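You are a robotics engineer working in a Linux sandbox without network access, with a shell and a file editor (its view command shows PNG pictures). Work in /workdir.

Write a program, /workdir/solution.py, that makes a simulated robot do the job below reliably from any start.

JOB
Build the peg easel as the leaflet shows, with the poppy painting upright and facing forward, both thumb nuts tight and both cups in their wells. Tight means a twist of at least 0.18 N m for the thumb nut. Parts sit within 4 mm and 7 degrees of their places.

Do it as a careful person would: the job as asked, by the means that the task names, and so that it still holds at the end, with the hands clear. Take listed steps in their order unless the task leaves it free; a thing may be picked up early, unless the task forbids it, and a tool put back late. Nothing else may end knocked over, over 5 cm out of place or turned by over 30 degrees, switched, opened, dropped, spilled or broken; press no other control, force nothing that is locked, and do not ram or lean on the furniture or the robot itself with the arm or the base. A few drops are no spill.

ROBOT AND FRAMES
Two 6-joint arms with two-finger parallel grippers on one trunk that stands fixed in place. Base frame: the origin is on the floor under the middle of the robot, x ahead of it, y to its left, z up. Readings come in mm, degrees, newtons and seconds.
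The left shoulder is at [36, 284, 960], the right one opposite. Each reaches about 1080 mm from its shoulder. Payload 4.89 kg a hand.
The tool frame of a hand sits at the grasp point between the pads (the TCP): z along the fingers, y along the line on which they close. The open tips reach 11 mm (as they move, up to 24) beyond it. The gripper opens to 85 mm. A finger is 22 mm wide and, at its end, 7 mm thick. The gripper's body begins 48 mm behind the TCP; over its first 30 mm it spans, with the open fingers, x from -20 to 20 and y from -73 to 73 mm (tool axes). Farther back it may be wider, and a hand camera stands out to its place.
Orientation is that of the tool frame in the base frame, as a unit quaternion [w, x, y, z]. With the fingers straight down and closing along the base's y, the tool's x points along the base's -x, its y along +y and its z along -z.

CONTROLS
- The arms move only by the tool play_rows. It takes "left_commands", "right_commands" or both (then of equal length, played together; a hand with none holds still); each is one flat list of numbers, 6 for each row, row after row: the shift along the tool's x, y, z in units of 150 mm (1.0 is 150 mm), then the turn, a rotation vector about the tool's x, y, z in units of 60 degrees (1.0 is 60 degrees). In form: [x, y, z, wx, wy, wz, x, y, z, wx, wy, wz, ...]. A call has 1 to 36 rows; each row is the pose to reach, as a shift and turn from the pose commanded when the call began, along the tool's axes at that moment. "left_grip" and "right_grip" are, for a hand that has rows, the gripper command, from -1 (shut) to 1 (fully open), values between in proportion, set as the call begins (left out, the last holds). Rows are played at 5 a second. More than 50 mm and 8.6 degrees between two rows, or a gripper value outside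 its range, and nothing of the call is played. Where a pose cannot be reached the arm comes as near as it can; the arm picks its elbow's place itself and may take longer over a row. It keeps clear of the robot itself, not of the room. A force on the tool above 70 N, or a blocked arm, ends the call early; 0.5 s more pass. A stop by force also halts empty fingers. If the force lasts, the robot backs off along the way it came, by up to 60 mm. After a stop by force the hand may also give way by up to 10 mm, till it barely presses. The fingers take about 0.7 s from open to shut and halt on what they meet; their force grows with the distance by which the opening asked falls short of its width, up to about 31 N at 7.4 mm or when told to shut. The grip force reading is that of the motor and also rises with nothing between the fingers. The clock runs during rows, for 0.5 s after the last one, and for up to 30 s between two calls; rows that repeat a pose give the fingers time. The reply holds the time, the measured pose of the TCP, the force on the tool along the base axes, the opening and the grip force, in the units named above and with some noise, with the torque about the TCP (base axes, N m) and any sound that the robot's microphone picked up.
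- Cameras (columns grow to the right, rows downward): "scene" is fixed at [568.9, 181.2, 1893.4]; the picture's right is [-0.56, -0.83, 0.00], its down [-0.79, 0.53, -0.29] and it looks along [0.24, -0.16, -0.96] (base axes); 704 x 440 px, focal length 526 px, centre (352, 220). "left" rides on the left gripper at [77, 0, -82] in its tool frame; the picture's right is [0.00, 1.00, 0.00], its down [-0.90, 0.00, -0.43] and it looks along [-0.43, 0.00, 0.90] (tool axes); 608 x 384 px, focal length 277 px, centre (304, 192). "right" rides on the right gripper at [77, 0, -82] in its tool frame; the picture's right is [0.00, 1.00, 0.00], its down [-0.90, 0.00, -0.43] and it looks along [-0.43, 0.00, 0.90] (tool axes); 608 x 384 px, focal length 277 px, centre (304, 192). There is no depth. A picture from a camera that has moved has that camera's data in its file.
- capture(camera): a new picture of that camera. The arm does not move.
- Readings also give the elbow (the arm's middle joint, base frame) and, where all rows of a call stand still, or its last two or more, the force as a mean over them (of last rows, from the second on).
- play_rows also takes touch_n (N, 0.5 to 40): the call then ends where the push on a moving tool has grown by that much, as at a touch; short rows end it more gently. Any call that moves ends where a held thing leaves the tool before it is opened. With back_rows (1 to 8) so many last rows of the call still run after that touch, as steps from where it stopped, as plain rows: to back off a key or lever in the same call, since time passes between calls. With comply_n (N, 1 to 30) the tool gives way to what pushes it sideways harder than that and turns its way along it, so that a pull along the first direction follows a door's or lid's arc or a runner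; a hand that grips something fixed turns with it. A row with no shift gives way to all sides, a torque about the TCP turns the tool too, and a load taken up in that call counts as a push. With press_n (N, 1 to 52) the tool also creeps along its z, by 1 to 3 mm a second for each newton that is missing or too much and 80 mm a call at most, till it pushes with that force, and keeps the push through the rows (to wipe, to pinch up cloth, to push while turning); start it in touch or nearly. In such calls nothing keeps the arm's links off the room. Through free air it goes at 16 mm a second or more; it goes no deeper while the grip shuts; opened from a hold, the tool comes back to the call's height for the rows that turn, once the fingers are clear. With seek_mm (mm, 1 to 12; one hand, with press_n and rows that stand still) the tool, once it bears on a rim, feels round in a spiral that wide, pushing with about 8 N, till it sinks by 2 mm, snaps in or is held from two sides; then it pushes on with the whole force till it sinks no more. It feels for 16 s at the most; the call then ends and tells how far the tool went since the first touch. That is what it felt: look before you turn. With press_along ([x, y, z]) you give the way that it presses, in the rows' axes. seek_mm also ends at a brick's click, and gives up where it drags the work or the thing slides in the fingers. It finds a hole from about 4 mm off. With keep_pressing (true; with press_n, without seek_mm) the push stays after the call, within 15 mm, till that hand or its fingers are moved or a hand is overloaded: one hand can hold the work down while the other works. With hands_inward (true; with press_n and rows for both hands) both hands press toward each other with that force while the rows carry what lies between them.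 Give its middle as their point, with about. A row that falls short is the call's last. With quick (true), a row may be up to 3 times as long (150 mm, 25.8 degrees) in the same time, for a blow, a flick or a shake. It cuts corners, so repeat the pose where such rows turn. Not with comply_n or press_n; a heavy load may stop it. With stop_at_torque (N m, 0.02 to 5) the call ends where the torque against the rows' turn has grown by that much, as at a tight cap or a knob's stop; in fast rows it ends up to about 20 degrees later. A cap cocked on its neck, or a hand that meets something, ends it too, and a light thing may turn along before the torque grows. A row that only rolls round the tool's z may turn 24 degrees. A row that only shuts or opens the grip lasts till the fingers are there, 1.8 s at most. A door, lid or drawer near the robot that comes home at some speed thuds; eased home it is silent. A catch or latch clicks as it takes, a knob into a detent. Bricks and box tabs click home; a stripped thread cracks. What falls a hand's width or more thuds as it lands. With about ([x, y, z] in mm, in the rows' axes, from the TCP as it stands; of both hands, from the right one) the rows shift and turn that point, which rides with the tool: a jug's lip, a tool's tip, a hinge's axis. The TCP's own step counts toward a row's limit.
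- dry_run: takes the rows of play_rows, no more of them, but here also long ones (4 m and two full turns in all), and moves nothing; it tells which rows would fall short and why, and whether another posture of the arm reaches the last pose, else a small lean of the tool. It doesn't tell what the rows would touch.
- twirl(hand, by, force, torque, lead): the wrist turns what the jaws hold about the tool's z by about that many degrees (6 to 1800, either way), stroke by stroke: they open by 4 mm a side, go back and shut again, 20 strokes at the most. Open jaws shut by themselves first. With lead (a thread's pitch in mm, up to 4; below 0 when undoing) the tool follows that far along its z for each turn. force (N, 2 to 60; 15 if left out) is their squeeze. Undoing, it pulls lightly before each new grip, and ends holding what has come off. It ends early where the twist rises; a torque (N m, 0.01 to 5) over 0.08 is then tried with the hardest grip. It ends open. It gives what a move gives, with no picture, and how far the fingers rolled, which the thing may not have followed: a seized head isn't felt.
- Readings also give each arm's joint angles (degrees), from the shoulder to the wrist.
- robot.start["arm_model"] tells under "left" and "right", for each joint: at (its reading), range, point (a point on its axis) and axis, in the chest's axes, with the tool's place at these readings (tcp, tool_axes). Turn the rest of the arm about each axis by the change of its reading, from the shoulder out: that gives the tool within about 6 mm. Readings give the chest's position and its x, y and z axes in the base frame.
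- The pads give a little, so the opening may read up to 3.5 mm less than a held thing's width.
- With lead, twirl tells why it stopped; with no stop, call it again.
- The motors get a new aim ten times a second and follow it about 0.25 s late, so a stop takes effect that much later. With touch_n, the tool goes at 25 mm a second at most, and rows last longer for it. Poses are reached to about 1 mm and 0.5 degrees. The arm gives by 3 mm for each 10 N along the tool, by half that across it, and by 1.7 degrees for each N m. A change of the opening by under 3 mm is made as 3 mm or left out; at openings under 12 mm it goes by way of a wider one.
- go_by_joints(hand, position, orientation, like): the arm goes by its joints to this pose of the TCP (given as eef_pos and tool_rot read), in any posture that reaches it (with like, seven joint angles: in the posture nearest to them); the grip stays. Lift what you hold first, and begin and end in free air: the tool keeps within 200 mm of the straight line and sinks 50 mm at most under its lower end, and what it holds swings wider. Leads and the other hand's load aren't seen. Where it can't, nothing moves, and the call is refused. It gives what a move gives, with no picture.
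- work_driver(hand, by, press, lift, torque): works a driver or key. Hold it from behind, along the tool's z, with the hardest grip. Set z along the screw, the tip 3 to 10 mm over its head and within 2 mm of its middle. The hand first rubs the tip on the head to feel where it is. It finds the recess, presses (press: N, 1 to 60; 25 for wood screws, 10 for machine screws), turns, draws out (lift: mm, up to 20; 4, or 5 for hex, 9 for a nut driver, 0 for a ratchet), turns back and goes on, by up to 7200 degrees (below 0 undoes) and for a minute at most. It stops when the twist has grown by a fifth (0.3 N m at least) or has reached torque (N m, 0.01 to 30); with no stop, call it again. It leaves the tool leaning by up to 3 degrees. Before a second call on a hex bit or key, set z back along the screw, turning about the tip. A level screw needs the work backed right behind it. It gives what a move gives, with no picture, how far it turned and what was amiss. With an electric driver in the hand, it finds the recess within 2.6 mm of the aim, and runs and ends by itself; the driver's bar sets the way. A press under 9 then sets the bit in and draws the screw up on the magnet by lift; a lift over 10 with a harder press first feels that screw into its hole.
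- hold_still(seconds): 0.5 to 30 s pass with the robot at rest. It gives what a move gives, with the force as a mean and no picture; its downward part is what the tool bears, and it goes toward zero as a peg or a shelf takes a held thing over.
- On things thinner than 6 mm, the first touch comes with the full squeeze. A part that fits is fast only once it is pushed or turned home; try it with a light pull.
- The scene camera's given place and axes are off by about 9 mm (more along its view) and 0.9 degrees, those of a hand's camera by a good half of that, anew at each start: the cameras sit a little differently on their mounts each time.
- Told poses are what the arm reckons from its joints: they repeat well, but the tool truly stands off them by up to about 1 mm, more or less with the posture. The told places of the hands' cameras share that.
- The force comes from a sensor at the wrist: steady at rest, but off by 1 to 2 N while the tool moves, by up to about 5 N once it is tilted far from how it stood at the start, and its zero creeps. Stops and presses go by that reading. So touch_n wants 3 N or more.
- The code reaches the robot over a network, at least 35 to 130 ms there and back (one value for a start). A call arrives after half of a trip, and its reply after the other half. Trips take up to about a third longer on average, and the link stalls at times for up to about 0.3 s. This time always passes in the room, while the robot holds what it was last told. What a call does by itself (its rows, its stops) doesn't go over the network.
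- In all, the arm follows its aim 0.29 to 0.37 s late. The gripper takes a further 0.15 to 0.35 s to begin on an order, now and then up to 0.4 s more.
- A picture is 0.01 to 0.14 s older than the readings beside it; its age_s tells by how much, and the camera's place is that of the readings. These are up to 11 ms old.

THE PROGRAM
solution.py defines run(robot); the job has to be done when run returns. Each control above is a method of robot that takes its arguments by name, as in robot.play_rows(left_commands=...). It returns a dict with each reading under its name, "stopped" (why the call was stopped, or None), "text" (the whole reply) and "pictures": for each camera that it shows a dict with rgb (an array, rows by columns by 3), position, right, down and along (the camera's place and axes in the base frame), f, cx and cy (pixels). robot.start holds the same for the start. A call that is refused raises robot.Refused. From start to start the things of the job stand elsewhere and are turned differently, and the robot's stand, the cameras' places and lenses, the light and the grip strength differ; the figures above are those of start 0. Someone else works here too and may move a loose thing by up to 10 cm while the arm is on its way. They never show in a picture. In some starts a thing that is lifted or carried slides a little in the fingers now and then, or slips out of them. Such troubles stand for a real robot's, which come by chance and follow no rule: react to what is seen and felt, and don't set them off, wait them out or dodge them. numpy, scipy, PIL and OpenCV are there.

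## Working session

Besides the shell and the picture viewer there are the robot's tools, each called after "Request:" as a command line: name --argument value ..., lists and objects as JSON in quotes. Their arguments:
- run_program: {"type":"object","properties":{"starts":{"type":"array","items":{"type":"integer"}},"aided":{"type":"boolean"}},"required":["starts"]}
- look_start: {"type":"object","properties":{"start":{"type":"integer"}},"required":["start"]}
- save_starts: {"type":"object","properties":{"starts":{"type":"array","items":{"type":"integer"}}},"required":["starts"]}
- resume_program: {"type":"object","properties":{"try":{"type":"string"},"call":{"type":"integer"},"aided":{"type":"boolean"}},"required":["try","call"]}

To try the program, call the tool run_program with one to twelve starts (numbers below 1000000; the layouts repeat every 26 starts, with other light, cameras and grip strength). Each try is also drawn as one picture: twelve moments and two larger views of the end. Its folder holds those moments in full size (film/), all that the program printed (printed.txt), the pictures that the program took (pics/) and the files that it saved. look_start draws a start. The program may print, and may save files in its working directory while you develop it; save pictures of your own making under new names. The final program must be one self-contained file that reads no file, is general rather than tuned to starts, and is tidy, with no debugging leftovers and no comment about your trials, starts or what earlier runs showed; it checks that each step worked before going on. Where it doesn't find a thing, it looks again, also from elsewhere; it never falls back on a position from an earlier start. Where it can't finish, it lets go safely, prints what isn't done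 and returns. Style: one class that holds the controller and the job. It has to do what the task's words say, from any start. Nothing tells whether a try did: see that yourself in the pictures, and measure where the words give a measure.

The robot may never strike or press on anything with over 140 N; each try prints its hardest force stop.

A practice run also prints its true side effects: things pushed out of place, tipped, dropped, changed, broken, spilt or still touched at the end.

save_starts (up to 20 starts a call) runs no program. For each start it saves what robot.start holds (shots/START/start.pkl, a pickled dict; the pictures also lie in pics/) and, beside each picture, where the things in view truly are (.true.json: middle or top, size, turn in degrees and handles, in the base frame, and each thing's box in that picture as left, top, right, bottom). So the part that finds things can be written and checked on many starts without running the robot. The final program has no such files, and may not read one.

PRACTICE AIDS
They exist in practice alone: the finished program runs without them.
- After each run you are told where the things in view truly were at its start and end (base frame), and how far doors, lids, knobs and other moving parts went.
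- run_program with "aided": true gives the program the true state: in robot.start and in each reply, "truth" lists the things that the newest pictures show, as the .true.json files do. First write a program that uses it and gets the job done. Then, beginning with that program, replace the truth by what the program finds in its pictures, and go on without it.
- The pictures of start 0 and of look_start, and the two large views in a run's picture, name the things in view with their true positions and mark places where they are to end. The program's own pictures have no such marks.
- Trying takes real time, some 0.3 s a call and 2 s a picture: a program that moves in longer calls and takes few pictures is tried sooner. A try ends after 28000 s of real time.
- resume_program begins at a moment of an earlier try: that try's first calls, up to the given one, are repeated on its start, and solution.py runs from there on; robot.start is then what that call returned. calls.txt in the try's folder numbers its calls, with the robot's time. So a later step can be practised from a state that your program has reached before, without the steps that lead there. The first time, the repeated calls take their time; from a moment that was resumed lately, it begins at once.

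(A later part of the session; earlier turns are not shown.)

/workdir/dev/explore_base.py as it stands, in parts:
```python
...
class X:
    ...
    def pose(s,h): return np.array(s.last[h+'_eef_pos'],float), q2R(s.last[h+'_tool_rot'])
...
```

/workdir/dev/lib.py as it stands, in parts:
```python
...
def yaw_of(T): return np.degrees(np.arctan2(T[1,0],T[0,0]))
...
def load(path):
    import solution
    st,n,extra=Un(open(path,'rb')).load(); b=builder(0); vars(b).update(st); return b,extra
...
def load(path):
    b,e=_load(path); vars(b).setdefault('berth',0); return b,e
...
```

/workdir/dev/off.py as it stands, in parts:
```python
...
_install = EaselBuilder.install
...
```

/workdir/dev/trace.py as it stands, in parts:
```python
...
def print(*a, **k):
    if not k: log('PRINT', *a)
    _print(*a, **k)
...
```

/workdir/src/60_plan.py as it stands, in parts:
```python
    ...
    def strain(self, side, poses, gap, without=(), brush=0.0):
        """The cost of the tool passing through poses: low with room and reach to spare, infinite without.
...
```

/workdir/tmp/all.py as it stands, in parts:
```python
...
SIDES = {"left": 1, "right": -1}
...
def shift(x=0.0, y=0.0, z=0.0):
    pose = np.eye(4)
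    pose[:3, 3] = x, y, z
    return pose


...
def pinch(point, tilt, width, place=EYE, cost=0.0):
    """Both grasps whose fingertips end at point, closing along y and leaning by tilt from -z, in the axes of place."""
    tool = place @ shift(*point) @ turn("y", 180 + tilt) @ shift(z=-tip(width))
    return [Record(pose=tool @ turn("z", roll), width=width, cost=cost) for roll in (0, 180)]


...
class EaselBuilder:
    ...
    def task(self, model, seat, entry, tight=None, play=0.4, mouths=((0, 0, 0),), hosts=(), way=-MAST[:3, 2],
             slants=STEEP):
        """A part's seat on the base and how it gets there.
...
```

```bash
cd /workdir; export OMP_NUM_THREADS=1 OPENBLAS_NUM_THREADS=1
cat > tmp/nud.py <<'E'
exec(open('/workdir/dev/lib.py').read())
for d in sorted(glob.glob('/workdir/runs/079_*')):
    b,_=load(sorted(glob.glob(d+'/c*_install.pkl'))[-1]); task=b.tasks[5]; seat=b.base.pose@task.seat
    for end in (1,-1):
        aside=5*end; out=[]
        for tilt in (38,45,53,61):
            c=[]
            for side in SIDES:
                for push in pinch([end*(89.5+11*np.cos(np.radians(tilt))),0,32],end*tilt,0):
                    path=[seat@shift(off)@push.pose for off in (aside+45*end,aside+6*end,0)]
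                    c.append((b.strain(side,path,0,[task.part]),side[0]))
            out.append((tilt,round(float(min(c)[0]),1),min(c)[1]))
        print(d[-4:],end,round(yaw_of(b.base.pose)),out)
E
python3 tmp/nud.py; sed -n 277,362p src/20_arm.py; cat src/60_plan.py | head -80
```

```text
2039 1 87 [(38, 0.8, 'l'), (45, 0.8, 'l'), (53, 0.8, 'l'), (61, 0.8, 'l')]
2039 -1 87 [(38, 0.7, 'r'), (45, 0.8, 'r'), (53, 0.8, 'r'), (61, 0.8, 'r')]
2043 1 77 [(38, 1.6, 'l'), (45, 1.2, 'l'), (53, 1.6, 'l'), (61, 1.0, 'l')]
2043 -1 77 [(38, 1.4, 'r'), (45, 1.4, 'r'), (53, 1.0, 'r'), (61, 1.3, 'r')]
2044 1 76 [(38, 0.9, 'l'), (45, 0.9, 'l'), (53, 0.9, 'l'), (61, 0.9, 'l')]
2044 -1 76 [(38, 0.7, 'r'), (45, 0.7, 'r'), (53, 0.8, 'r'), (61, 0.8, 'r')]
2045 1 81 [(38, 0.8, 'l'), (45, 0.8, 'l'), (53, 0.8, 'l'), (61, 0.8, 'l')]
2045 -1 81 [(38, 0.7, 'r'), (45, 0.8, 'r'), (53, 0.8, 'r'), (61, 0.8, 'r')]
2046 1 76 [(38, 0.9, 'l'), (45, 0.9, 'l'), (53, 0.9, 'l'), (61, 0.9, 'l')]
2046 -1 76 [(38, 0.7, 'r'), (45, 0.7, 'r'), (53, 0.8, 'r'), (61, 0.8, 'r')]
2047 1 87 [(38, 0.8, 'l'), (45, 0.8, 'l'), (53, 0.8, 'l'), (61, 0.8, 'l')]
2047 -1 87 [(38, 0.8, 'r'), (45, 0.8, 'r'), (53, 0.8, 'r'), (61, 0.8, 'r')]
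2048 1 93 [(38, 0.8, 'l'), (45, 0.8, 'l'), (53, 0.8, 'l'), (61, 0.8, 'l')]
2048 -1 93 [(38, 0.8, 'r'), (45, 0.8, 'r'), (53, 0.8, 'r'), (61, 0.8, 'r')]
2049 1 93 [(38, 0.8, 'l'), (45, 0.8, 'l'), (53, 0.8, 'l'), (61, 0.8, 'l')]
2049 -1 93 [(38, 0.8, 'r'), (45, 0.8, 'r'), (53, 0.8, 'r'), (61, 0.8, 'r')]
2050 1 81 [(38, 0.8, 'l'), (45, 0.8, 'l'), (53, 0.8, 'l'), (61, 0.8, 'l')]
2050 -1 81 [(38, 0.7, 'r'), (45, 0.8, 'r'), (53, 0.8, 'r'), (61, 0.8, 'r')]
2051 1 99 [(38, 0.7, 'l'), (45, 0.8, 'l'), (53, 0.8, 'l'), (61, 0.8, 'l')]
2051 -1 99 [(38, 0.8, 'r'), (45, 0.8, 'r'), (53, 0.8, 'r'), (61, 0.8, 'r')]
2052 1 87 [(38, 0.8, 'l'), (45, 0.8, 'l'), (53, 0.8, 'l'), (61, 0.8, 'l')]
2052 -1 87 [(38, 0.8, 'r'), (45, 0.8, 'r'), (53, 0.8, 'r'), (61, 0.8, 'r')]
2053 1 87 [(38, 0.8, 'l'), (45, 0.8, 'l'), (53, 0.8, 'l'), (61, 0.8, 'l')]
2053 -1 87 [(38, 0.7, 'r'), (45, 0.8, 'r'), (53, 0.8, 'r'), (61, 0.8, 'r')]
            return all(is_clear(poses[k]) for k in sorted(range(len(poses)), key=lambda k: -((k + 1) & -(k + 1))))

        joints = self.solve_joints(side, [start, goal])[0]
        if is_open(*joints):
            return joints
        poses = self.corners(side, start, goal)
        spares = self.solve_joints(side, poses)[1]
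        poses = [start, goal] + [pose for pose, spare in zip(poses, spares) if spare > 0 and is_clear(pose)]
        joints = self.solve_joints(side, poses)[0]
        costs = length((joints[:, None] - joints) * [1, 1, 0.6, 0.4, 0.4, 0.3]) + 4
        if thing:
            x, _, z = np.array([carry(pose @ thing.grip, thing.model.middle) for pose in poses]).T
            costs += np.clip(self.table.near + 50 - x, 0, 60) + 0.03 * (z - self.table.height)
        tried = set()
        while len(tried) < 300:
            before = dijkstra(costs, indices=0, return_predecessors=True)[1]
            if before[1] < 0:
                return None
            way = [1]
            while way[0]:
                way.insert(0, before[way[0]])
            for leg in [leg for leg in zip(way, way[1:]) if leg not in tried]:
                tried.add(leg)
                if not is_open(*joints[list(leg)]):
                    costs[leg] = np.inf
                    break
            else:
                return joints[way]
        return None

    def travel(self, side, goal, gap=None):
        """Takes the tool to goal by a clear way, sending the other arm aside if need be."""
        if gap is not None and gap < self.gap(side):
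            self.set_gap(side, gap)
            if self.gap(side) > gap + 5:
                self.draw_back(side, 85)
                raise Setback("something stands between the fingers")
        for margin, aside in ((20, False), (20, not self.held[OTHER[side]]), (6, False), (6, True)):
            if aside:
                self.park_other(side)
            way = self.route(side, goal, margin)
            if way is not None:
                break
        else:
            raise Setback(f"no clear way for the {side} hand")
        self.follow(side, way)
        if gap is not None:
            self.set_gap(side, gap)

    def follow(self, side, way):
        """Moves an arm through the corners of a route."""
        for a, b in zip(way, way[1:]):
            self.trail.append((side, self.aim[side]))
            stopped = self.play(side, self.joint_leg(side, a, b, 28 if self.held[side] else 42))
            if stopped:
                raise Setback(f"the {side} arm was stopped: {stopped}")
            miss = apart(self.tool(side), self.aim[side])[0]
            if miss > 2:
                meant, self.aim[side] = self.aim[side], self.tool(side)
                if miss > 15 or self.line(side, meant, step=8):
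                    raise Setback(f"the {side} hand fell short of its goal")

    def rest_pose(self, side):
        return shift(500, 470 * SIDES[side], self.table.height + 300) @ DOWN

    def park(self, side):
        """Takes an arm aside; tells whether it is there."""
        goal = self.rest_pose(side)
        if apart(self.aim[side], goal)[0] < 12:
            return True
        for margin in (20, 6):
            way = self.route(side, goal, margin)
            if way is not None:
                self.follow(side, way)
                return True
        return False

    def park_other(self, side):
        """Takes the other arm aside; if this one is in the way it goes first, or both go back the way they came."""
        for hand, pose in [(side, self.rest_pose(side))] + self.trail[:-17:-1]:
            if self.park(OTHER[side]):
                return
            way = self.route(hand, pose)
            if way is not None:
                self.follow(hand, way)
        raise Setback("the arms block each other")

    # ------------------------------------------------------------ choosing grasps

    def strain(self, side, poses, gap, without=(), brush=0.0):
        """The cost of the tool passing through poses: low with room and reach to spare, infinite without.

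        After setbacks the costs are shaken, so that another way gets its turn.
        """
        joints, spare = self.solve_joints(side, poses)
        if spare.min() < 3 or np.abs(np.diff(joints, axis=0)).max() > 60:
            return np.inf
        least = 40.0
        for pose in poses:
            balls = self.body(side, pose, gap)
            balls[:, 3] += 4 * (balls[:, 3] > 12)
            least = min(least, self.room(balls, without, ground=6) + brush)
            if least < 1.2:
                return np.inf
        roll, shake = np.abs(joints[:, 5]).max(), self.doubt * self.random.random()
        return 8 / least + 20 / (spare.min() + 5) + roll / 400 + max(roll - 155, 0) / 8 + shake

    def can_shut(self, side, tool, width, thing):
        """Whether the fingers get to a thing of this width without taking another one that lies between them."""
        return self.room_among(self.body(side, tool, width), [thing] + self.all_of(BOARD)) > -0.5

    def pick_options(self, side, thing, pose):
        """For each grasp that can take the thing at pose: its cost, the thing's pose as a twin, and the opening."""
        options, family = {}, self.family(thing)
        if thing.model.round and abs(pose[2, 2]) < 0.99:
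            pose = frame(pose[:3, 3], pose[:3, 2], np.cross(UP, pose[:3, 2]))
        for index, grasp in enumerate(thing.model.grasps):
            tools = [(pose @ twin, pose @ twin @ grasp.pose) for twin in thing.model.twins]
            tools = [pair for pair in tools if pair[1][2, 2] < -0.5 and abs(pair[1][2, 1]) < 0.8]
            for place, tool in tools:
                path = [tool, tool @ shift(z=-20), tool @ shift(z=-60), shift(z=40) @ tool]
                for margin, brush, extra in ((14, 0, 0), (7, 0, 1), (6, 2.5, 6)):
                    cost = extra + 2 * (1 + tool[2, 2]) + 2 * abs(tool[2, 1]) + grasp.cost
                    if cost < options.get(index, [np.inf])[0]:
                        cost += self.strain(side, path, grasp.width + margin, family[:1], brush)
                        if cost < options.get(index, [np.inf])[0] and self.can_shut(side, tool, grasp.width, thing):
                            options[index] = (cost, place, grasp.width + margin)
        return options

    def seat_of(self, task, twin, height=0.0):
        """A part's pose on the base, height mm short of its seat, as the uprights that take it really stand."""
        pose = shift(*-height * task.way) @ task.seat @ twin
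        hosts = [t for t in self.all_of(UPRIGHT) if t.seat is not None and np.sign(t.seat[0, 3]) in task.hosts]
        if not hosts:
            return pose
        top = UPRIGHT.cloud[UPRIGHT.cloud[:, 2] > 170]
        meant, real = (np.vstack([carry(getattr(t, key), top) for t in hosts]) for key in ("meant", "seat"))
        rotation = Rotation.align_vectors(real - real.mean(0), meant - meant.mean(0))[0]
        return shift(*real.mean(0)) @ spin(rotation.as_rotvec(degrees=True)) @ shift(*-meant.mean(0)) @ pose

    def approach(self, task, twin, grip, height):
        """The tool pose that holds a part height mm short of its seat."""
        return self.base.pose @ self.seat_of(task, twin, height) @ inverse(grip)

    def stop_short(self, task, grip, width):
        """How far from its seat a part comes to a stop: a nut at its thread, a peg where the fingertips would touch."""
        if task.model is not PEG:
            return THREAD_LENGTH * (task.model is NUT)
        corners = carry(inverse(grip), [[x, 0, tip(width)] for x in (-11, 11)])
        return max(0.0, 2 - corners[:, 2].min())

    def seat_option(self, side, thing, task, grip, width, brush=0.0):
        """The cost of mounting a part that is held with this grip, and the twin of its seat that is easiest."""
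        short = self.stop_short(task, grip, width)
        heights = np.linspace(short * (task.model is PEG), task.entry + 25, 3 + int(task.entry / 40))
        best = (np.inf, None)
        if short > 13 or task.model is NUT and angle(grip[:3, 2], -UP) > 8:
            return best
        for twin in task.model.twins:
            path = [self.approach(task, twin, grip, height) for height in heights]
            if path[0][2, 2] < 0.1:
                cost = self.strain(side, [path[0] @ shift(z=-45)] + path, width + 10, [thing], brush)
                best = min(best, (cost, twin), key=lambda option: option[0])
        return best

    def seat_costs(self, thing, task):
```

```bash
cd /workdir; cat src/30_see.py; cat src/77_nut.py
```

```text
    # ------------------------------------------------------------ pictures and edge fitting

    def capture(self, side):
        """A picture of a hand's camera; the hand's aim is set to where the camera's place says it is."""
        shot = self.call("capture", camera=side)["pictures"][side]
        told, other = frame(shot["position"], shot["along"], shot["down"]) @ self.trim[side], OTHER[side]
        self.aim[side] = told @ inverse(LENS)
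        return Record(side=side, rgb=np.asarray(shot["rgb"]), f=shot["f"], gap=self.gap(side), layers={},
                      centre=np.array([shot["cx"], shot["cy"]]) - 0.5, told=told, error=EYE, tools=dict(self.aim),
                      read=self.tool(side) @ LENS, other=self.body(other, self.aim[other], self.gap(other)))

    def trim_cameras(self, pictures):
        """Takes out a steady offset between the place that a camera tells and the one that its hand's pose gives."""
        for side in SIDES:
            own = [picture for picture in pictures if picture.side == side]
            slopes = np.reshape([np.c_[p.told[:3, :3], np.eye(3)] for p in own], (-1, 6))
            errors = np.ravel([(p.read - p.told)[:3, 3] for p in own])
            offset = np.linalg.solve(slopes.T @ slopes + np.diag([0.02] * 3 + [0.2] * 3), slopes.T @ errors)[:3]
            if length(offset) > 0.9:
                self.trim[side], self.aim[side] = shift(*offset), self.tool(side)
                for picture in own:
                    picture.told = picture.told @ self.trim[side]

    def balance_cameras(self, pictures):
        """Takes out each camera's colour cast and dimness, by the table's top: it is bluer than what lies on it."""
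        x, y = self.grid(self.window() + [[120, 0], [-70, 0]], 10.0)
        points = np.c_[x.ravel(), y.ravel(), np.full(x.size, self.table.height)]
        for side in {picture.side for picture in pictures}:
            colours = np.vstack([self.shown_at(p, "colours", points)[self.in_sight(p, points)]
                                 for p in pictures if p.side == side])
            order = np.argsort((colours[:, 2] + 4) / (colours[:, 0] + 4))
            gains = TABLE_COLOUR / np.median(colours[order[len(order) * 3 // 4:]], axis=0)
            self.gains[side] = gains / min(gains[1], 1)
        for picture in pictures:
            picture.layers.clear()

    def lens(self, picture):
        return picture.told @ self.mount[picture.side] @ picture.error

    def layer(self, picture, name):
        """A picture prepared for one purpose: how much it shows of some colour, or a mask of the fingers or of the
        backdrop (the floor and wide grey faces, against which a cup's colour tells nothing)."""
        if name not in picture.layers:
            if name == "fingers":
                mask = finger_mask(picture.gap, LENS @ self.mount[picture.side], picture)
                image = cv2.dilate(mask, np.ones((7, 7), np.uint8))
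            elif name == "backdrop":
                lens, pixels = self.lens(picture), np.dstack(np.indices(picture.rgb.shape[:2])[::-1])
                sights = np.dstack([(pixels - picture.centre) / picture.f, np.ones(pixels.shape[:2])]) @ lens[:3, :3].T
                depths = (lens[2, 3] - self.table.height) / np.maximum(-sights[..., 2], 0.01)
                ahead = lens[0, 3] + sights[..., 0] * depths
                grey = np.uint8(self.layer(picture, "metal") > 0.4)
                wide = cv2.morphologyEx(grey, cv2.MORPH_OPEN, np.ones((61, 61), np.uint8))
                image = np.float32(cv2.dilate(wide | (ahead < (self.table.near or 0)), np.ones((5, 5), np.uint8)))
            else:
                image = cv2.GaussianBlur(balanced(picture.rgb, self.gains[picture.side]), (0, 0), 0.7)
                r, g, b = cv2.split(image + 4)
                if name == "red":
                    image = np.clip(13 * (r - 2 * g + b) / (r + g + b) - 0.75, 0, 1)
                elif name == "brass":
                    glare = (g > 0.955 * r) & (r > 0.93 * g) & (g > 190) & (b < 0.9 * g)
                    image = np.maximum(np.clip(10 * (g - b) / (g + b) - 2.2, 0, 1) * (r > 0.9 * g), glare)
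                elif name in ("wood", "board"):
                    image = r + g - 1.6 * b
                elif name == "metal":
                    r, g, b = cv2.split(np.log(cv2.GaussianBlur(image, (0, 0), 1.0) + 8))
                    pink, warm = (r + b) / 2 - g, r - b
                    table = min(np.percentile(np.r_[0, pink[(warm < 0.15) & (g > 4.6)]], 25), -0.04)
                    image = np.float32(np.clip(60 * (pink - table - 0.022), 0, 1) * np.clip(12 * (0.24 - warm), 0, 1))
                elif name == "rim":
                    image = np.maximum(b - cv2.GaussianBlur(b, (0, 0), 1.6), 0)
                elif name == "canvas":
                    image = b
            picture.layers[name] = image
        return picture.layers[name]

    def shown_at(self, picture, name, points):
        return sample(self.layer(picture, name), project(picture, self.lens(picture), points[None])[0])[0]

    def pose_in(self, picture, thing):
        for side, held in self.held.items():
            if held is thing:
                return picture.tools[side] @ thing.grip
        return self.where(thing)

    def unblocked(self, eye, points, balls, poses):
        """Which points can be seen from eye past an arm's balls and past things, given as pairs of model and pose."""
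        rays = points - eye
        balls = balls[(balls[:, 3] > 3) & (length(balls[:, :3] - eye) - balls[:, 3] < length(rays).max(initial=0))]
        along = np.clip(rays @ (balls[:, :3] - eye).T / (rays ** 2).sum(1)[:, None], 0, 1)
        free = (length(eye + along[..., None] * rays[:, None] - balls[:, :3]) > balls[:, 3] + 1).all(1)
        for model, pose in poses:
            middle = carry(pose, model.middle) - eye
            along = np.clip(rays @ middle / (rays ** 2).sum(1), 0, 1)
            if model is not BOARD and (length(along[:, None] * rays - middle) < model.radius).any():
                for place, half, is_rod in model.solids:
                    free &= ~hidden(points, eye, pose @ place, half, is_rod)
        return free

    def in_sight(self, picture, points, without=None, border=4):
        """Which points the picture shows, hidden neither by an arm nor by a thing other than without."""
        lens = self.lens(picture)
        pixels, depth = project(picture, lens, points)
        size = np.array(picture.rgb.shape[1::-1])
        seen = (depth > 25) & (depth < 650) & ((pixels > border) & (pixels < size - 1 - border)).all(-1)
        u, v = np.int32(np.clip(pixels, 0, size - 1) + 0.5).T
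        seen &= self.layer(picture, "fingers")[v, u] == 0
        if seen.any():
            poses = [(t.model, self.pose_in(picture, t)) for t in self.things if t is not without]
            seen[seen] = self.unblocked(lens[:3, 3], points[seen], picture.other, poses)
        return seen

    def match(self, picture, thing, reach, slack=0):
        """The edges of the picture within reach pixels of a thing's outline, shifted as a whole by up to slack."""
        pose, lens, model = self.pose_in(picture, thing), self.lens(picture), thing.model
        points, tangents, out, kinds = outline(model, carry(inverse(pose), lens[:3, 3]), picture.f)
        world = carry(pose, points)
        is_floor = (kinds == 0) & (model is CUP and 2 in kinds)
        seen = self.in_sight(picture, world + 20 * is_floor[:, None] * unit(lens[:3, 3] - world), thing)
        if seen.sum() < 5:
            return None
        points, world, kinds = points[seen], world[seen], kinds[seen]
        pixels = project(picture, lens, world)[0]
        along = unit(project(picture, lens, carry(pose, points + tangents[seen]))[0] - pixels)
        normals = along[:, ::-1] * [1, -1]
        outward = project(picture, lens, carry(pose, points + out[seen]))[0] - pixels
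        normals *= np.where((outward * normals).sum(1) < 0, -1, 1)[:, None]
        steps = np.arange(-reach - slack - 2, reach + slack + 2.1, 0.5)
        spots = pixels[:, None] + steps[:, None] * normals[:, None]

        def slope(name):
            profile = sum(sample(self.layer(picture, name), spots + k * along[:, None]) for k in (-0.8, 0.8))
            return (profile[:, :-2] - profile[:, 2:]) / 2

        colours = slope("colours")
        strength = length(colours)
        if model.colour == "wood":
            strength *= np.where((colours @ [1, 1, -1.6] < 0) & (kinds[:, None] > 0), 0.4, 1)
        elif model.colour in ("red", "brass"):
            tinted = np.clip(cv2.blur(slope(model.colour), (7, 1)) * 8, 0.3, 2)
            strength *= np.choose(kinds[:, None], [1, tinted, colours.sum(2) > 0])
        shiny = model is CUP and pose[2, 2] > 0.6 and 2 in kinds
        if shiny:
            strength = np.where(kinds[:, None] == 2, 2 * sample(self.layer(picture, "rim"), spots)[:, 1:-1], strength)
        steps, rows = steps[1:-1], np.arange(len(points))
        centres = np.zeros(len(points))
        if slack:
            shifts = np.indices((2 * slack + 1,) * 2).reshape(2, -1).T - slack
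            shifts = shifts[length(shifts) <= slack]
            soft = cv2.blur(np.float32(strength / (strength + 20)), (5, 1))
            votes = soft[rows, np.int32(np.round((shifts @ normals.T - steps[0]) * 2))].mean(1)
            centres = normals @ shifts[np.argmax(votes * (1 - 0.1 * length(shifts) / slack))]
        inner = strength[:, 1:-1]
        peaks = (inner >= strength[:, :-2]) & (inner > strength[:, 2:])
        best = 1 + np.argmax(peaks * inner * np.exp(-((steps[1:-1] - centres[:, None]) / reach) ** 2), axis=1)
        before, top, after = (strength[rows, best + k] for k in (-1, 0, 1))
        offsets = steps[best] + np.clip(0.25 * (after - before) / np.maximum(2 * top - before - after, 1e-3), -1, 1)
        found = peaks[rows, best - 1] & (top > 6) & (np.abs(offsets - centres) < reach + 0.5)
        worth = np.choose(kinds, [0.4, 0.1, 1.0] if shiny else [0.4, 0.5, 0.7] if model is CUP else [0.5, 1.0, 2.5])
        raised = (world[:, 2] > self.table.height + BOARD_THICKNESS + 3) | (model is BOARD)
        return Record(picture=picture, thing=thing, points=points, normals=normals, offsets=offsets,
                      pixels=pixels + offsets[:, None] * normals, weights=found * np.minimum(top / 18, 1),
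                      worth=worth * np.where(raised, 1, 0.3))

    def unknown(self, owner, key, spread, pivot=EYE):
        """An unknown of a fit: the pose owner[key] may be off by about spread (mm, degrees) in the axes of pivot."""
        return Record(owner=owner, key=key, spread=np.array(spread, float), pivot=pivot, start=owner[key],
                      x=np.zeros(6), thing=None)

    def freedom(self, thing, spread, pivot=None):
        """The unknown for a thing's grip, seat or pose, as it is held, mounted or loose."""
        if self.is_held(thing):
            key, middle = "grip", shift(z=12)
        elif thing.seat is not None:
            key, middle = "seat", thing.seat
        else:
            key, middle = "pose", shift(*carry(thing.pose, thing.model.middle))
        unknown = self.unknown(vars(thing), key, spread, middle if pivot is None else pivot)
        unknown.thing = thing
        return unknown

    def drifts(self, pictures):
        """The unknowns for how far the arms' postures put the cameras off, against that of the first picture."""
        for picture in pictures:
            picture.error = EYE
        return [self.unknown(vars(p), "error", [1.2, 1.2, 1.2, 0.15, 0.15, 0.15]) for p in pictures[1:]]

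    def residuals(self, match, unknowns):
        """Pixel errors of matched edges and their slopes over the unknowns."""
        picture, thing = match.picture, match.thing
        pose, lens = self.pose_in(picture, thing), self.lens(picture)
        world = carry(pose, match.points)
        pixels, depth = project(picture, lens, world)
        errors = ((pixels - match.pixels) * match.normals).sum(1)
        inward = -((pixels - picture.centre) * match.normals).sum(1)
        push = np.c_[match.normals * picture.f, inward] / depth[:, None] @ lens[:3, :3].T
        slopes = np.zeros((len(errors), 6 * len(unknowns)))
        for k, unknown in enumerate(unknowns):
            if unknown.owner is vars(picture) or unknown.key == picture.side:
                sign, pivot = -1, lens
            elif unknown.thing is thing:
                sign, pivot = 1, pose @ inverse(getattr(thing, unknown.key)) @ unknown.pivot @ shift(*unknown.x[:3])
            elif unknown.thing is not None and unknown.thing.model is BASE and thing.seat is not None:
                sign, pivot = 1, unknown.pivot @ shift(*unknown.x[:3])
            else:
                continue
            lever = np.radians(np.cross(world - pivot[:3, 3], push))
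            slopes[:, 6 * k:6 * k + 6] = sign * np.c_[push @ pivot[:3, :3], lever @ pivot[:3, :3]]
        return errors, slopes

    def fit(self, pictures, unknowns, reaches=(5, 3, 2, 1.5), slack=0, also=()):
        """Adjusts the unknowns till the outlines of their things (and of also) lie on the pictures' edges."""
        things = [u.thing for u in unknowns if u.thing] + list(also)
        prior = np.concatenate([0.5 / u.spread for u in unknowns]) ** 2
        for stage, reach in enumerate(reaches):
            matches = [self.match(p, t, reach, 0 if stage else slack) for p in pictures for t in things]
            matches = [m for m in matches if m]
            if not matches:
                break
            trust = np.concatenate([m.weights for m in matches])
            for scale in (2 + slack * (not stage), 0.6, 0.35, 0.35):
                errors, slopes = (np.concatenate(p) for p in zip(*(self.residuals(m, unknowns) for m in matches)))
                weighted = slopes.T * trust / (1 + (errors / (scale * reach)) ** 2) ** 2
                x = np.concatenate([u.x for u in unknowns])
                x -= np.linalg.solve(weighted @ slopes + np.diag(prior), weighted @ errors + prior * x)
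                for unknown, part in zip(unknowns, x.reshape(-1, 6)):
                    unknown.x = part
                    step = unknown.pivot @ twist(part) @ inverse(unknown.pivot)
                    unknown.owner[unknown.key] = step @ unknown.start if unknown.thing else unknown.start @ step
        for side, thing in self.held.items():
            if thing:
                thing.pose = self.aim[side] @ thing.grip

    def agreement(self, pictures, thing, tolerance=1.0):
        """The share of a thing's outline that lies on edges of the pictures, and how many points tell."""
        hits, total = 0.0, 0.0
        for match in filter(None, (self.match(picture, thing, 2.5) for picture in pictures)):
            hits += (match.worth * match.weights * np.exp(-(match.offsets / (1.3 * tolerance)) ** 4)).sum()
            total += match.worth.sum()
        return hits / (total + 3), total

    # ------------------------------------------------------------ work with both hands

    def ledge_pose(self):
        return self.base.pose @ self.seat_of(next(task for task in self.tasks if task.model is LEDGE), EYE)

    def choose_hands(self, task, options, gap, spots, rolls):
        """The best option (side, grip, cost) for a hand at a mounted part, with the other one's grasp on the ledge."""
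        plans = []
        for side, grip, cost in options:
            tool = self.approach(task, EYE, grip, 0)
            cost += self.strain(side, [tool @ shift(z=-back) for back in (6, 25, 55)], gap, [task.part], 2)
            bodies = [self.body(side, tool @ twist([0, 0, z, 0, 0, roll]), gap) for roll in rolls for z in (0, -55)]
            for spot, tilt in product(spots, (45, 53, 61)) if cost < np.inf else ():
                for grasp in pinch([spot, 0, 5], tilt * np.sign(spot), 54):
                    path = [self.ledge_pose() @ grasp.pose @ shift(z=-back) for back in (0, 30, 60)]
                    room = min(self.between(body, self.other_arm(side, pose)) for body in bodies for pose in path[::2])
                    if room > 12:
                        strain = self.strain(OTHER[side], path, LEDGE_OPENING, self.all_of(LEDGE)) + 40 / room
                        plans.append(Record(cost=cost + strain - tilt / 30, side=side, grip=grip, gap=gap,
                                            end=np.sign(spot), grasp=grasp))
        plan = min((plan for plan in plans if plan.cost < np.inf), key=lambda plan: plan.cost, default=None)
        if plan is None:
            raise Setback(f"the hands cannot reach the {task.model.name} and the ledge at once")
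        return plan

    def reach_in(self, side, goal):
        self.line(side, goal @ shift(z=-22))
        if self.line(side, goal, step=5, touch_n=6) and apart(self.tool(side), goal)[0] > 2.5:
            raise Setback("the fingers met something at the easel")

    @contextmanager
    def hands_at(self, task, plan, pictures, height):
        """Sets open fingers round a part, height mm short of its seat, while the other hand holds the ledge.

        That keeps the light easel from sliding along, and takes the weight off the pegs.
        """
        side, helper = plan.side, OTHER[plan.side]
        waiting = self.ledge_pose() @ plan.grasp.pose @ shift(z=-60)
        self.park_other(helper)
        self.travel(helper, waiting, gap=LEDGE_OPENING)
        self.travel(side, self.approach(task, EYE, plan.grip, 0) @ shift(z=-55), gap=max(plan.gap, NUT_OPENING))
        if apart(self.aim[helper], waiting)[0] > 5:
            raise Setback("the arms block each other")
        latest = [self.capture(side), self.capture(helper)]
        self.find_easel(latest + pictures)
        self.fit_easel(latest + pictures, task.part)
        self.check_easel(latest)
        hold, pivot = self.ledge_pose() @ plan.grasp.pose, self.ledge_pose() @ shift(95 * plan.end, 0, 10)
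        try:
            self.set_gap(side, plan.gap)
            self.reach_in(helper, hold)
            self.set_gap(helper, 0)
            if abs(self.gap(helper) - 53) > 5:
                raise Setback("the fingers missed the ledge")
            self.play(helper, [pivot @ shift(z=2) @ turn("y", 1.2 * plan.end) @ inverse(pivot) @ hold] * 3)
            self.reach_in(side, self.approach(task, EYE, plan.grip, height))
            yield
            task.part.seat = self.seat_of(task, task.twin)
        finally:
            self.draw_back(side, plan.gap)
            if self.gap(helper) < LEDGE_OPENING - 5:
                self.play(helper, [hold] * 3)
            self.draw_back(helper, LEDGE_OPENING)

    def pull_home(self, task, pictures, height):
        """Draws a peg under the ledge into its hole, by the end that stands out behind the upright."""
        options = []
        for side, tilt, roll in product(SIDES, (22, 28, 34), (90, -90)):
            corner = shift(0, 6.1 - 8 * np.tan(np.radians(tilt)), -UPRIGHT_DEPTH) @ turn("x", tilt)
            options.append((side, inverse(corner @ shift(0, -11, -tip(PEG_OPENING)) @ turn("z", roll)), tilt / 6))
        plan, way = self.choose_hands(task, options, PEG_OPENING, [95 * task.hosts[0]], [0]), self.way(task)
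        with self.hands_at(task, plan, pictures, -2):
            self.line(plan.side, shift(*-6 * way) @ self.aim[plan.side], step=0.7, touch_n=3)
            self.set_gap(plan.side, 0)
            if self.gap(plan.side) > 1:
                self.line(plan.side, shift(*(height + 3) * way) @ self.aim[plan.side], step=0.7, touch_n=4)

    def wrist_roll(self, side, pose):
        """The last joint's angle at a pose, counted so that turning a nut on lowers it."""
        return SIDES[side] * self.solve_joints(side, pose)[0][5]

    def stroke(self, side, goal, gap, sink=0.0, **options):
        """Sets the fingers and rolls the wrist to the angle goal, sinking by sink mm; tells why it stopped, if so."""
        degrees = self.wrist_roll(side, self.aim[side]) - goal
        shares = np.linspace(0, 1, 1 + int(np.ceil(abs(degrees) / 23.9)))
        rows = np.outer(shares, [0, 0, sink / 150, 0, 0, degrees / 60])
        options.update({side + "_commands": rows.ravel().tolist(), side + "_grip": gap / 42.5 - 1})
        stopped = self.call("play_rows", **options)["stopped"]
        self.aim[side] = self.tool(side) if stopped else self.aim[side] @ shift(z=sink) @ turn("z", degrees)
        return stopped

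    def run_down(self, side, height):
        """Turns a nut down that is height mm short of its seat; tells whether it came tight there.

        Weak fingers slip on it before the first of the torques is reached, so the next ones ask for less.
        """
        lead = 2 * STROKE / 360 * THREAD_PITCH
        for _ in range(int((THREAD_LENGTH + 3) / lead)):
            self.stroke(side, STROKE, NUT_OPENING)
            stopped = self.stroke(side, -STROKE, 21, min(lead, height), stop_at_torque=0.12)
            height = max(height - lead, 0)
            if stopped:
                break
        for torque in NUT_TORQUES:
            reply = self.call("twirl", hand=side, by=90, force=15, torque=torque, lead=0.0)
            self.aim[side] = self.tool(side)
            if "twist" in (reply["stopped"] or ""):
                return height < 1.5
        return False

    def tighten(self, task, pictures):
        """Tightens a nut that sits on its stud."""
        height = float(np.clip(self.offsets(task, self.where(task.part))[0], 0, THREAD_LENGTH))
        tool = self.approach(task, EYE, inverse(NUT_GRASP), 0)
        options = [(side, inverse(turn("z", -self.wrist_roll(side, tool)) @ NUT_GRASP), 0) for side in SIDES]
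        plan = self.choose_hands(task, options, NUT_OPENING, (87, -87), range(0, 360, 45))
        with self.hands_at(task, plan, pictures, height):
            task.fast = self.run_down(plan.side, height)
```

```bash
cd /workdir; cat tmp/pegset.py | head -16; grep -n -B8 -A4 "aside" runs/079_start2039/log.txt | cut -c1-220 | head -70; ls runs/079_start2039 | head -40; head -5 runs/079_start2039/calls.txt; sed -n 1,263p src/40_find.py | grep -n "def " 
```

```text
import re,glob,pickle,os,numpy as np
cases=[]
for d in sorted(glob.glob('/workdir/runs/06[125]_*')+glob.glob('/workdir/runs/078_*')):
    if not os.path.exists(d+'/log.txt'): continue
    L=open(d+'/log.txt').read().split('\n')
    caps=[int(l.split()[0]) for l in open(d+'/calls.txt') if 'capture' in l]
    pics=sorted((int(f.split('/')[-1].split('_')[0]),f) for f in glob.glob(d+'/pics/*.png')); pics=[p for p in pics if p[0]>0]
    if len(pics)!=len(caps): print(d,len(pics),len(caps)); continue
    pic=dict(zip(caps,pics)); cks=sorted((int(os.path.basename(f)[1:5]),f) for f in glob.glob(d+'/c*_install.pkl'))
    covered=False; last=0; rounds=[[]]; ex=[]
    for i,l in enumerate(L):
        m=re.match(r'\[(\d+)\] (.*)',l)
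        if not m: continue
        n,t=int(m[1]),m[2]
        if t.startswith('=== install nut'): covered=True
        if not covered: continue
449-[685]     TRUE easel peg [741.0, -70.0, 815.0] 85.0 81 on mast [-60.9  -4.9  55.3]
450-[685]     TRUE easel peg [747.0, 49.0, 815.0] 84.0 82 on mast [58.3 -4.  55.5]
451-[688]      pegs 1415.4 [[-60.9, -4.9, 55.3], [58.3, -4.0, 55.5]]
452-[692]      pegs 1423.9 [[-60.9, -4.9, 55.3], [58.3, -4.0, 55.5]]
453-[692]   fit base [ 0.01 -0.23 -1.01  0.2  -0.04 -0.08] part  like [0.85 0.83] tops [ 2.4 -0.7  0. ] [-0.2 -0.1 -0. ]
454-[692]   fit base [-0.24 -0.12 -0.27 -0.01 -0.01  0.  ] part [ 3.89  0.74 -0.92  0.07 -0.54  0.41] like [0.85 0.83 0.42 0.32] tops [ 2.2 -2.3 -0.4] [ 0.1 -0.1  0.1]
455-[692] EXAMINED painting like 0.47 height -3.9 miss [2.2 2.3] lean 3.5 HOME
456-[692]     TRUE poppy field painting [737.0, -5.0, 908.0] 87.0 12 on mast [  4.1 -16.4 149.2]
457:[692]   aside -1.9 True
458-[692]     TRUE canvas ledge [745.0, -11.0, 838.0] 87.0 12 on mast [-1.5 -9.9 79. ]
459-[692]     TRUE top canvas holder [717.0, -8.0, 973.0] 87.0 12 on mast [  0.  -10.6 216.9]
460-[692] === install nut t 1423.9 real 2078
461-[694]   SHORT left [899.08 334.16 818.45] (np.float64(3.7004164973460676), np.float64(0.22908369820533))
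--
575-[836]     TRUE easel peg [740.0, -69.0, 815.0] 84.0 80 on mast [-60.1  -4.3  56.3]
576-[836]     TRUE easel peg [748.0, 50.0, 815.0] 86.0 81 on mast [59.2 -5.5 55.8]
577-[838]      pegs 1729.8 [[-60.1, -4.3, 56.3], [59.2, -5.5, 55.8]]
578-[841]      pegs 1738.2 [[-60.1, -4.3, 56.3], [59.2, -5.5, 55.8]]
579-[841]   fit base [-0.51 -0.66 -0.39  0.21  0.13 -0.21] part  like [0.9 0.6] tops [-0.4 -0.5 -0.1] [-0.2 -0.7 -0. ]
580-[841]   fit base [-0.41  0.03 -0.44  0.09  0.04 -0.1 ] part [ 4.1   0.51 -0.06  0.04 -0.28  0.16] like [0.9  0.61 0.77 0.42] tops [-1.1 -0.2 -0.1] [-0.6 -1.2 -0.1]
581-[841] EXAMINED painting like 0.65 height -0.1 miss [4.1 4.2] lean 0.3 not home
582-[841]     TRUE poppy field painting [737.0, -5.0, 908.0] 87.0 12 on mast [  4.1 -16.1 149.5]
583:[841]   aside 3.8 True
584-[841]     TRUE canvas ledge [745.0, -10.0, 838.0] 87.0 12 on mast [-0.3 -9.8 79.3]
585-[841]     TRUE top canvas holder [717.0, -8.0, 973.0] 87.0 12 on mast [ -0.1 -10.1 217.2]
586-[841] NUDGE 3.8
587:[841] SETBACK in push_aside : no hand can reach the edge of the painting
588-[841] PRINT Setback: no hand can reach the edge of the painting.
589-[847]      pegs 1756.5 [[-59.5, -3.7, 57.0], [59.8, -4.3, 57.0]]
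590-[855]      pegs 1779.0 [[-59.5, -3.7, 57.0], [59.8, -4.3, 57.0]]
591-[855] inspect right base [758.19 -10.31 769.28] yaw 86.8 tilt 0.1 like 0.91 2
592-[858]      pegs 1785.0 [[-59.6, -4.1, 55.7], [59.7, -5.3, 55.5]]
593-[861]      pegs 1792.3 [[-59.6, -4.1, 55.7], [59.7, -5.3, 55.5]]
594-[861]   fit base [ 0.3  -0.84 -0.23 -0.04 -0.18 -0.13] part  like [0.85 0.86] tops [ 0.4 -0.4  0.3] [-0.9 -0.9 -0. ]
595-[861]   fit base [-0.78 -0.22 -0.62  0.03  0.17 -0.08] part [ 3.79  1.24 -0.84  0.18 -0.16  0.11] like [0.85 0.86 0.43 0.38] tops [ 3.3 -0.6  0.3] [-0.7 -0.5 -0. ]
596-[861] EXAMINED painting like 0.53 height -3.7 miss [1.4 2.3] lean 3.1 HOME
597-[861]     TRUE poppy field painting [737.0, -5.0, 908.0] 87.0 12 on mast [  4.6 -15.9 149.2]
598:[861]   aside -3.2 True
599-[861]     TRUE canvas ledge [745.0, -10.0, 838.0] 87.0 12 on mast [ 0.  -9.6 79. ]
600-[861]     TRUE top canvas holder [717.0, -8.0, 973.0] 87.0 12 on mast [  0.4  -9.9 216.8]
601-[861] NUDGE -3.2
602:[861] SETBACK in push_aside : no hand can reach the edge of the painting
603-[861] PRINT Setback: no hand can reach the edge of the painting.
604-[873]      pegs 1823.9 [[-59.2, -3.5, 56.8], [60.1, -4.3, 56.6]]
605-[878]      pegs 1833.7 [[-59.2, -3.5, 56.8], [60.1, -4.3, 56.6]]
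606-[878] inspect right base [758.03 -10.26 769.15] yaw 86.8 tilt 0.1 like 0.92 2
607-[881]      pegs 1840.8 [[-59.6, -4.3, 55.9], [59.6, -5.5, 55.5]]
608-[884]      pegs 1846.5 [[-59.6, -4.3, 55.9], [59.6, -5.5, 55.5]]
609-[884]   fit base [ 0.49 -1.24 -0.7  -0.12 -0.03 -0.25] part  like [0.91 0.96] tops [-0.6 -1.1 -0. ] [-1.7 -0.6 -0. ]
610-[884]   fit base [-0.24 -0.05 -0.11  0.07  0.07 -0.07] part [ 3.21  1.18 -0.75  0.26 -0.14  0.21] like [0.9  0.96 0.84 0.74] tops [-1.6 -0.5  0. ] [-2.2  0.2  0.1]
611-[884] EXAMINED painting like 0.81 height -0.8 miss [3.3 3.5] lean 0.3 not home
612-[884]     TRUE poppy field painting [737.0, -5.0, 908.0] 87.0 12 on mast [  3.7 -16.  149.3]
613:[884]   aside 3.1 True
614-[884]     TRUE canvas ledge [745.0, -10.0, 838.0] 87.0 12 on mast [-0.8 -9.7 79.1]
615-[884]     TRUE top canvas holder [717.0, -8.0, 973.0] 87.0 12 on mast [ -0.5 -10.1 216.9]
616-[884] NUDGE 3.1
617:[884] SETBACK in push_aside : no hand can reach the edge of the painting
618-[884] PRINT Setback: no hand can reach the edge of the painting.
619-[895]      pegs 1876.7 [[-60.0, -3.6, 56.8], [59.3, -4.2, 56.7]]
620-[899]      pegs 1885.7 [[-60.0, -3.6, 56.8], [59.3, -4.2, 56.7]]
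621-[899] inspect right base [758.01 -10.3  768.77] yaw 86.7 tilt 0.1 like 0.94 2
622-[902]      pegs 1893.0 [[-59.6, -4.5, 56.3], [59.7, -5.6, 55.9]]
623-[905]      pegs 1898.5 [[-59.6, -4.5, 56.3], [59.7, -5.6, 55.9]]
624-[905]   fit base [ 0.56 -1.48  0.05 -0.04  0.02 -0.18] part  like [0.9  0.97] tops [-0.3 -0.9 -0. ] [-1.8 -0.6 -0.1]
625-[905]   fit base [-0.26 -0.07 -0.16 -0.03  0.02 -0.02] part [ 3.13  1.26 -0.36  0.46  0.01  0.06] like [0.9  0.97 0.73 0.74] tops [-1.2 -0.7  0.1] [-2.  -0.4 -0.1]
626-[905] EXAMINED painting like 0.8 height -0.5 miss [3.5 3.5] lean 0.4 not home
627-[905]     TRUE poppy field painting [737.0, -5.0, 908.0] 87.0 12 on mast [  3.7 -15.9 149. ]
628:[905]   aside 3.2 True
629-[905]     TRUE canvas ledge [745.0, -10.0, 838.0] 87.0 12 on mast [-0.8 -9.4 78.8]
630-[905]     TRUE top canvas holder [717.0, -8.0, 973.0] 87.0 12 on mast [ -0.5 -10.1 216.7]
c0028_move.pkl
c0028_stock.pkl
c0051_install.pkl
c0092_install.pkl
c0177_install.pkl
c0238_install.pkl
c0339_move.pkl
c0390_install.pkl
c0437_install.pkl
c0483_install.pkl
c0538_install.pkl
c0583_install.pkl
c0692_install.pkl
c0841_recover.pkl
c0861_recover.pkl
c0884_recover.pkl
c0905_install.pkl
c0944_install.pkl
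calls.txt
film
film.png
log.txt
o0032_inspect_base.jpg
o0051_inspect_base.jpg
o0051_review.jpg
o0056_inspect_upright.jpg
o0067_grip.jpg
o0071_grip.jpg
o0074_fit.jpg
o0082_fit.jpg
o0085_fit.jpg
o0092_examine.jpg
o0092_fit.jpg
o0098_inspect_upright.jpg
o0107_grip.jpg
o0111_grip.jpg
o0116_fit.jpg
o0124_fit.jpg
o0128_fit.jpg
o0132_fit.jpg
1 3.1 s play_rows
2 6.0 s play_rows
3 6.0 s capture
4 9.6 s play_rows
5 9.7 s capture
4:    def new_thing(self, model, pose):
7:    def all_of(self, model):
10:    def is_held(self, thing):
13:    def middle(self, thing):
16:    def lies_flat(self, thing):
19:    def from_above(self, picture, name, grid, height):
32:    def grid(self, window, cell):
36:    def slopes_from_above(self, pictures, colour, grid, height):
48:    def outline_guesses(self, model, rest, pictures, window, count):
83:    def rays(self, pictures, thing):
104:    def covered(self, rays, model, pose):
112:    def overlap(self, rays, model, pose):
117:    def centred(self, rays, model, pose):
129:    def spots(self, colour, pictures, window, count):
144:    def spot_guesses(self, model, pictures, window, count):
167:    def crowded(self, thing):
179:    def colours_at(self, pictures, thing, points):
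190:    def motif(self, pictures, thing):
196:    def turn_by_motif(self, pictures, thing):
204:    def likeness(self, pictures, thing):
216:    def enough(self, model):
220:    def settle(self, pictures, thing, rough=False, drifts=()):
234:    def unstick(self, pictures, thing, likeness):
248:    def search(self, model, pictures, window, rests, count=5):
261:    def is_on_table(self, thing):
```

```bash
cd /workdir; awk '/def colours_at/,/def search/' src/40_find.py | head -120; awk '/def likeness/,/^$/' src/40_find.py
```

```text
    def colours_at(self, pictures, thing, points):
        """The colours of those points on the painting's face or back that the pictures show, not merely grazing."""
        colours = [np.zeros((0, 3))]
        for picture in pictures:
            pose = self.pose_in(picture, thing)
            world, sights = carry(pose, points), unit(carry(inverse(pose), self.lens(picture)[:3, 3]) - points)
            seen = self.in_sight(picture, world, thing) & (sights[:, 1] * np.sign(points[:, 1]) > 0.2)
            if seen.any():
                colours.append(self.shown_at(picture, "colours", world[seen]))
        return np.vstack(colours)

    def motif(self, pictures, thing):
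        """How well the painting's colours bear out its pose: a green field low on its face, and a pale back."""
        front, back = (self.colours_at(pictures, thing, points) for points in (FIELD, STRETCHER))
        green, pale = front @ [0, 1, -1.35] > 0, 1.35 * back[:, 2] > back.max(1)
        return (0.5 + green.sum() + pale.sum()) / (1 + len(front) + len(back))

    def turn_by_motif(self, pictures, thing):
        """Turns the painting's pose over within its outline if the colours clearly ask for it."""
        start, tries = thing.pose, [(1.3 * self.motif(pictures, thing), 0, thing.pose)]
        for axis in "xyz":
            thing.pose = start @ shift(*PAINTING.middle) @ turn(axis, 180) @ shift(*-PAINTING.middle)
            tries.append((self.motif(pictures, thing), len(tries), thing.pose))
        thing.pose = max(tries)[2]

    def likeness(self, pictures, thing):
        """How well the pictures bear out a thing's pose, from 0 to 1, by its edges and its colours."""
        model = thing.model
        share = self.agreement(pictures, thing)[0]
        if model is PAINTING:
            return share * self.motif(pictures, thing)
        if model.round and not (model is CUP and self.is_held(thing)):
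            pose = self.where(thing)
            overturned = model is CUP and pose[2, 2] < -0.6
            return 0.4 * share + 0.6 * self.overlap(self.rays(pictures, thing), model, pose) - 0.04 * overturned
        return share

    def enough(self, model):
        """The likeness from which a thing counts as seen; it sinks with each search in vain."""
        return (1 - 0.07 * self.doubt) * model.enough

    def settle(self, pictures, thing, rough=False, drifts=()):
        """Fits the pose of a thing that rests somewhere, and tells its likeness."""
        lean = 20 if thing.model.round else 0.05 if thing.model is BASE or thing.model is BOARD else 3
        rise, before = 0.5 if thing.model is BASE or thing.model is BOARD else 4, self.where(thing)
        if rough and self.lies_flat(thing):
            for slack in (14, 8):
                self.fit(pictures, [self.freedom(thing, [12, 12, 15, 10, 10, 6])], (5, 4, 3), slack)
            self.turn_by_motif(pictures, thing)
        self.fit(pictures, [self.freedom(thing, [6, 6, rise, lean, lean, max(lean, 4)]), *drifts],
                 (5, 4, 3, 2, 1.5) if rough else (3, 2, 1.5), slack=5 if rough else 0)
        if thing.model.round and thing.seat is None:
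            thing.pose = frame(thing.pose[:3, 3], thing.pose[:3, 2], before[:3, 1])
        return self.likeness(pictures, thing)

    def unstick(self, pictures, thing, likeness):
        """Fits a thing again in case it has caught on the wrong edges: turned over if its ends look alike, and
        from poses nearby if it just falls short."""
        model, start, starts = thing.model, thing.pose, []
        if model is CUP or model is NUT:
            starts += [start @ shift(z=2 * model.middle[2] + extra) @ DOWN for extra in (0, 5)[:1 + (model is NUT)]]
        if 0.7 * model.enough < likeness < model.enough + 0.05:
            starts += [shift(*hop) @ start for hop in ring(5, 6)[0]]
        tries = [(likeness, 0, start)]
        for thing.pose in starts:
            tries.append((self.settle(pictures, thing), -len(tries), thing.pose))
        likeness, _, thing.pose = max(tries)
        return likeness

    def search(self, model, pictures, window, rests, count=5):
    def likeness(self, pictures, thing):
        """How well the pictures bear out a thing's pose, from 0 to 1, by its edges and its colours."""
        model = thing.model
        share = self.agreement(pictures, thing)[0]
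        if model is PAINTING:
            return share * self.motif(pictures, thing)
        if model.round and not (model is CUP and self.is_held(thing)):
            pose = self.where(thing)
            overturned = model is CUP and pose[2, 2] < -0.6
            return 0.4 * share + 0.6 * self.overlap(self.rays(pictures, thing), model, pose) - 0.04 * overturned
        return share
```

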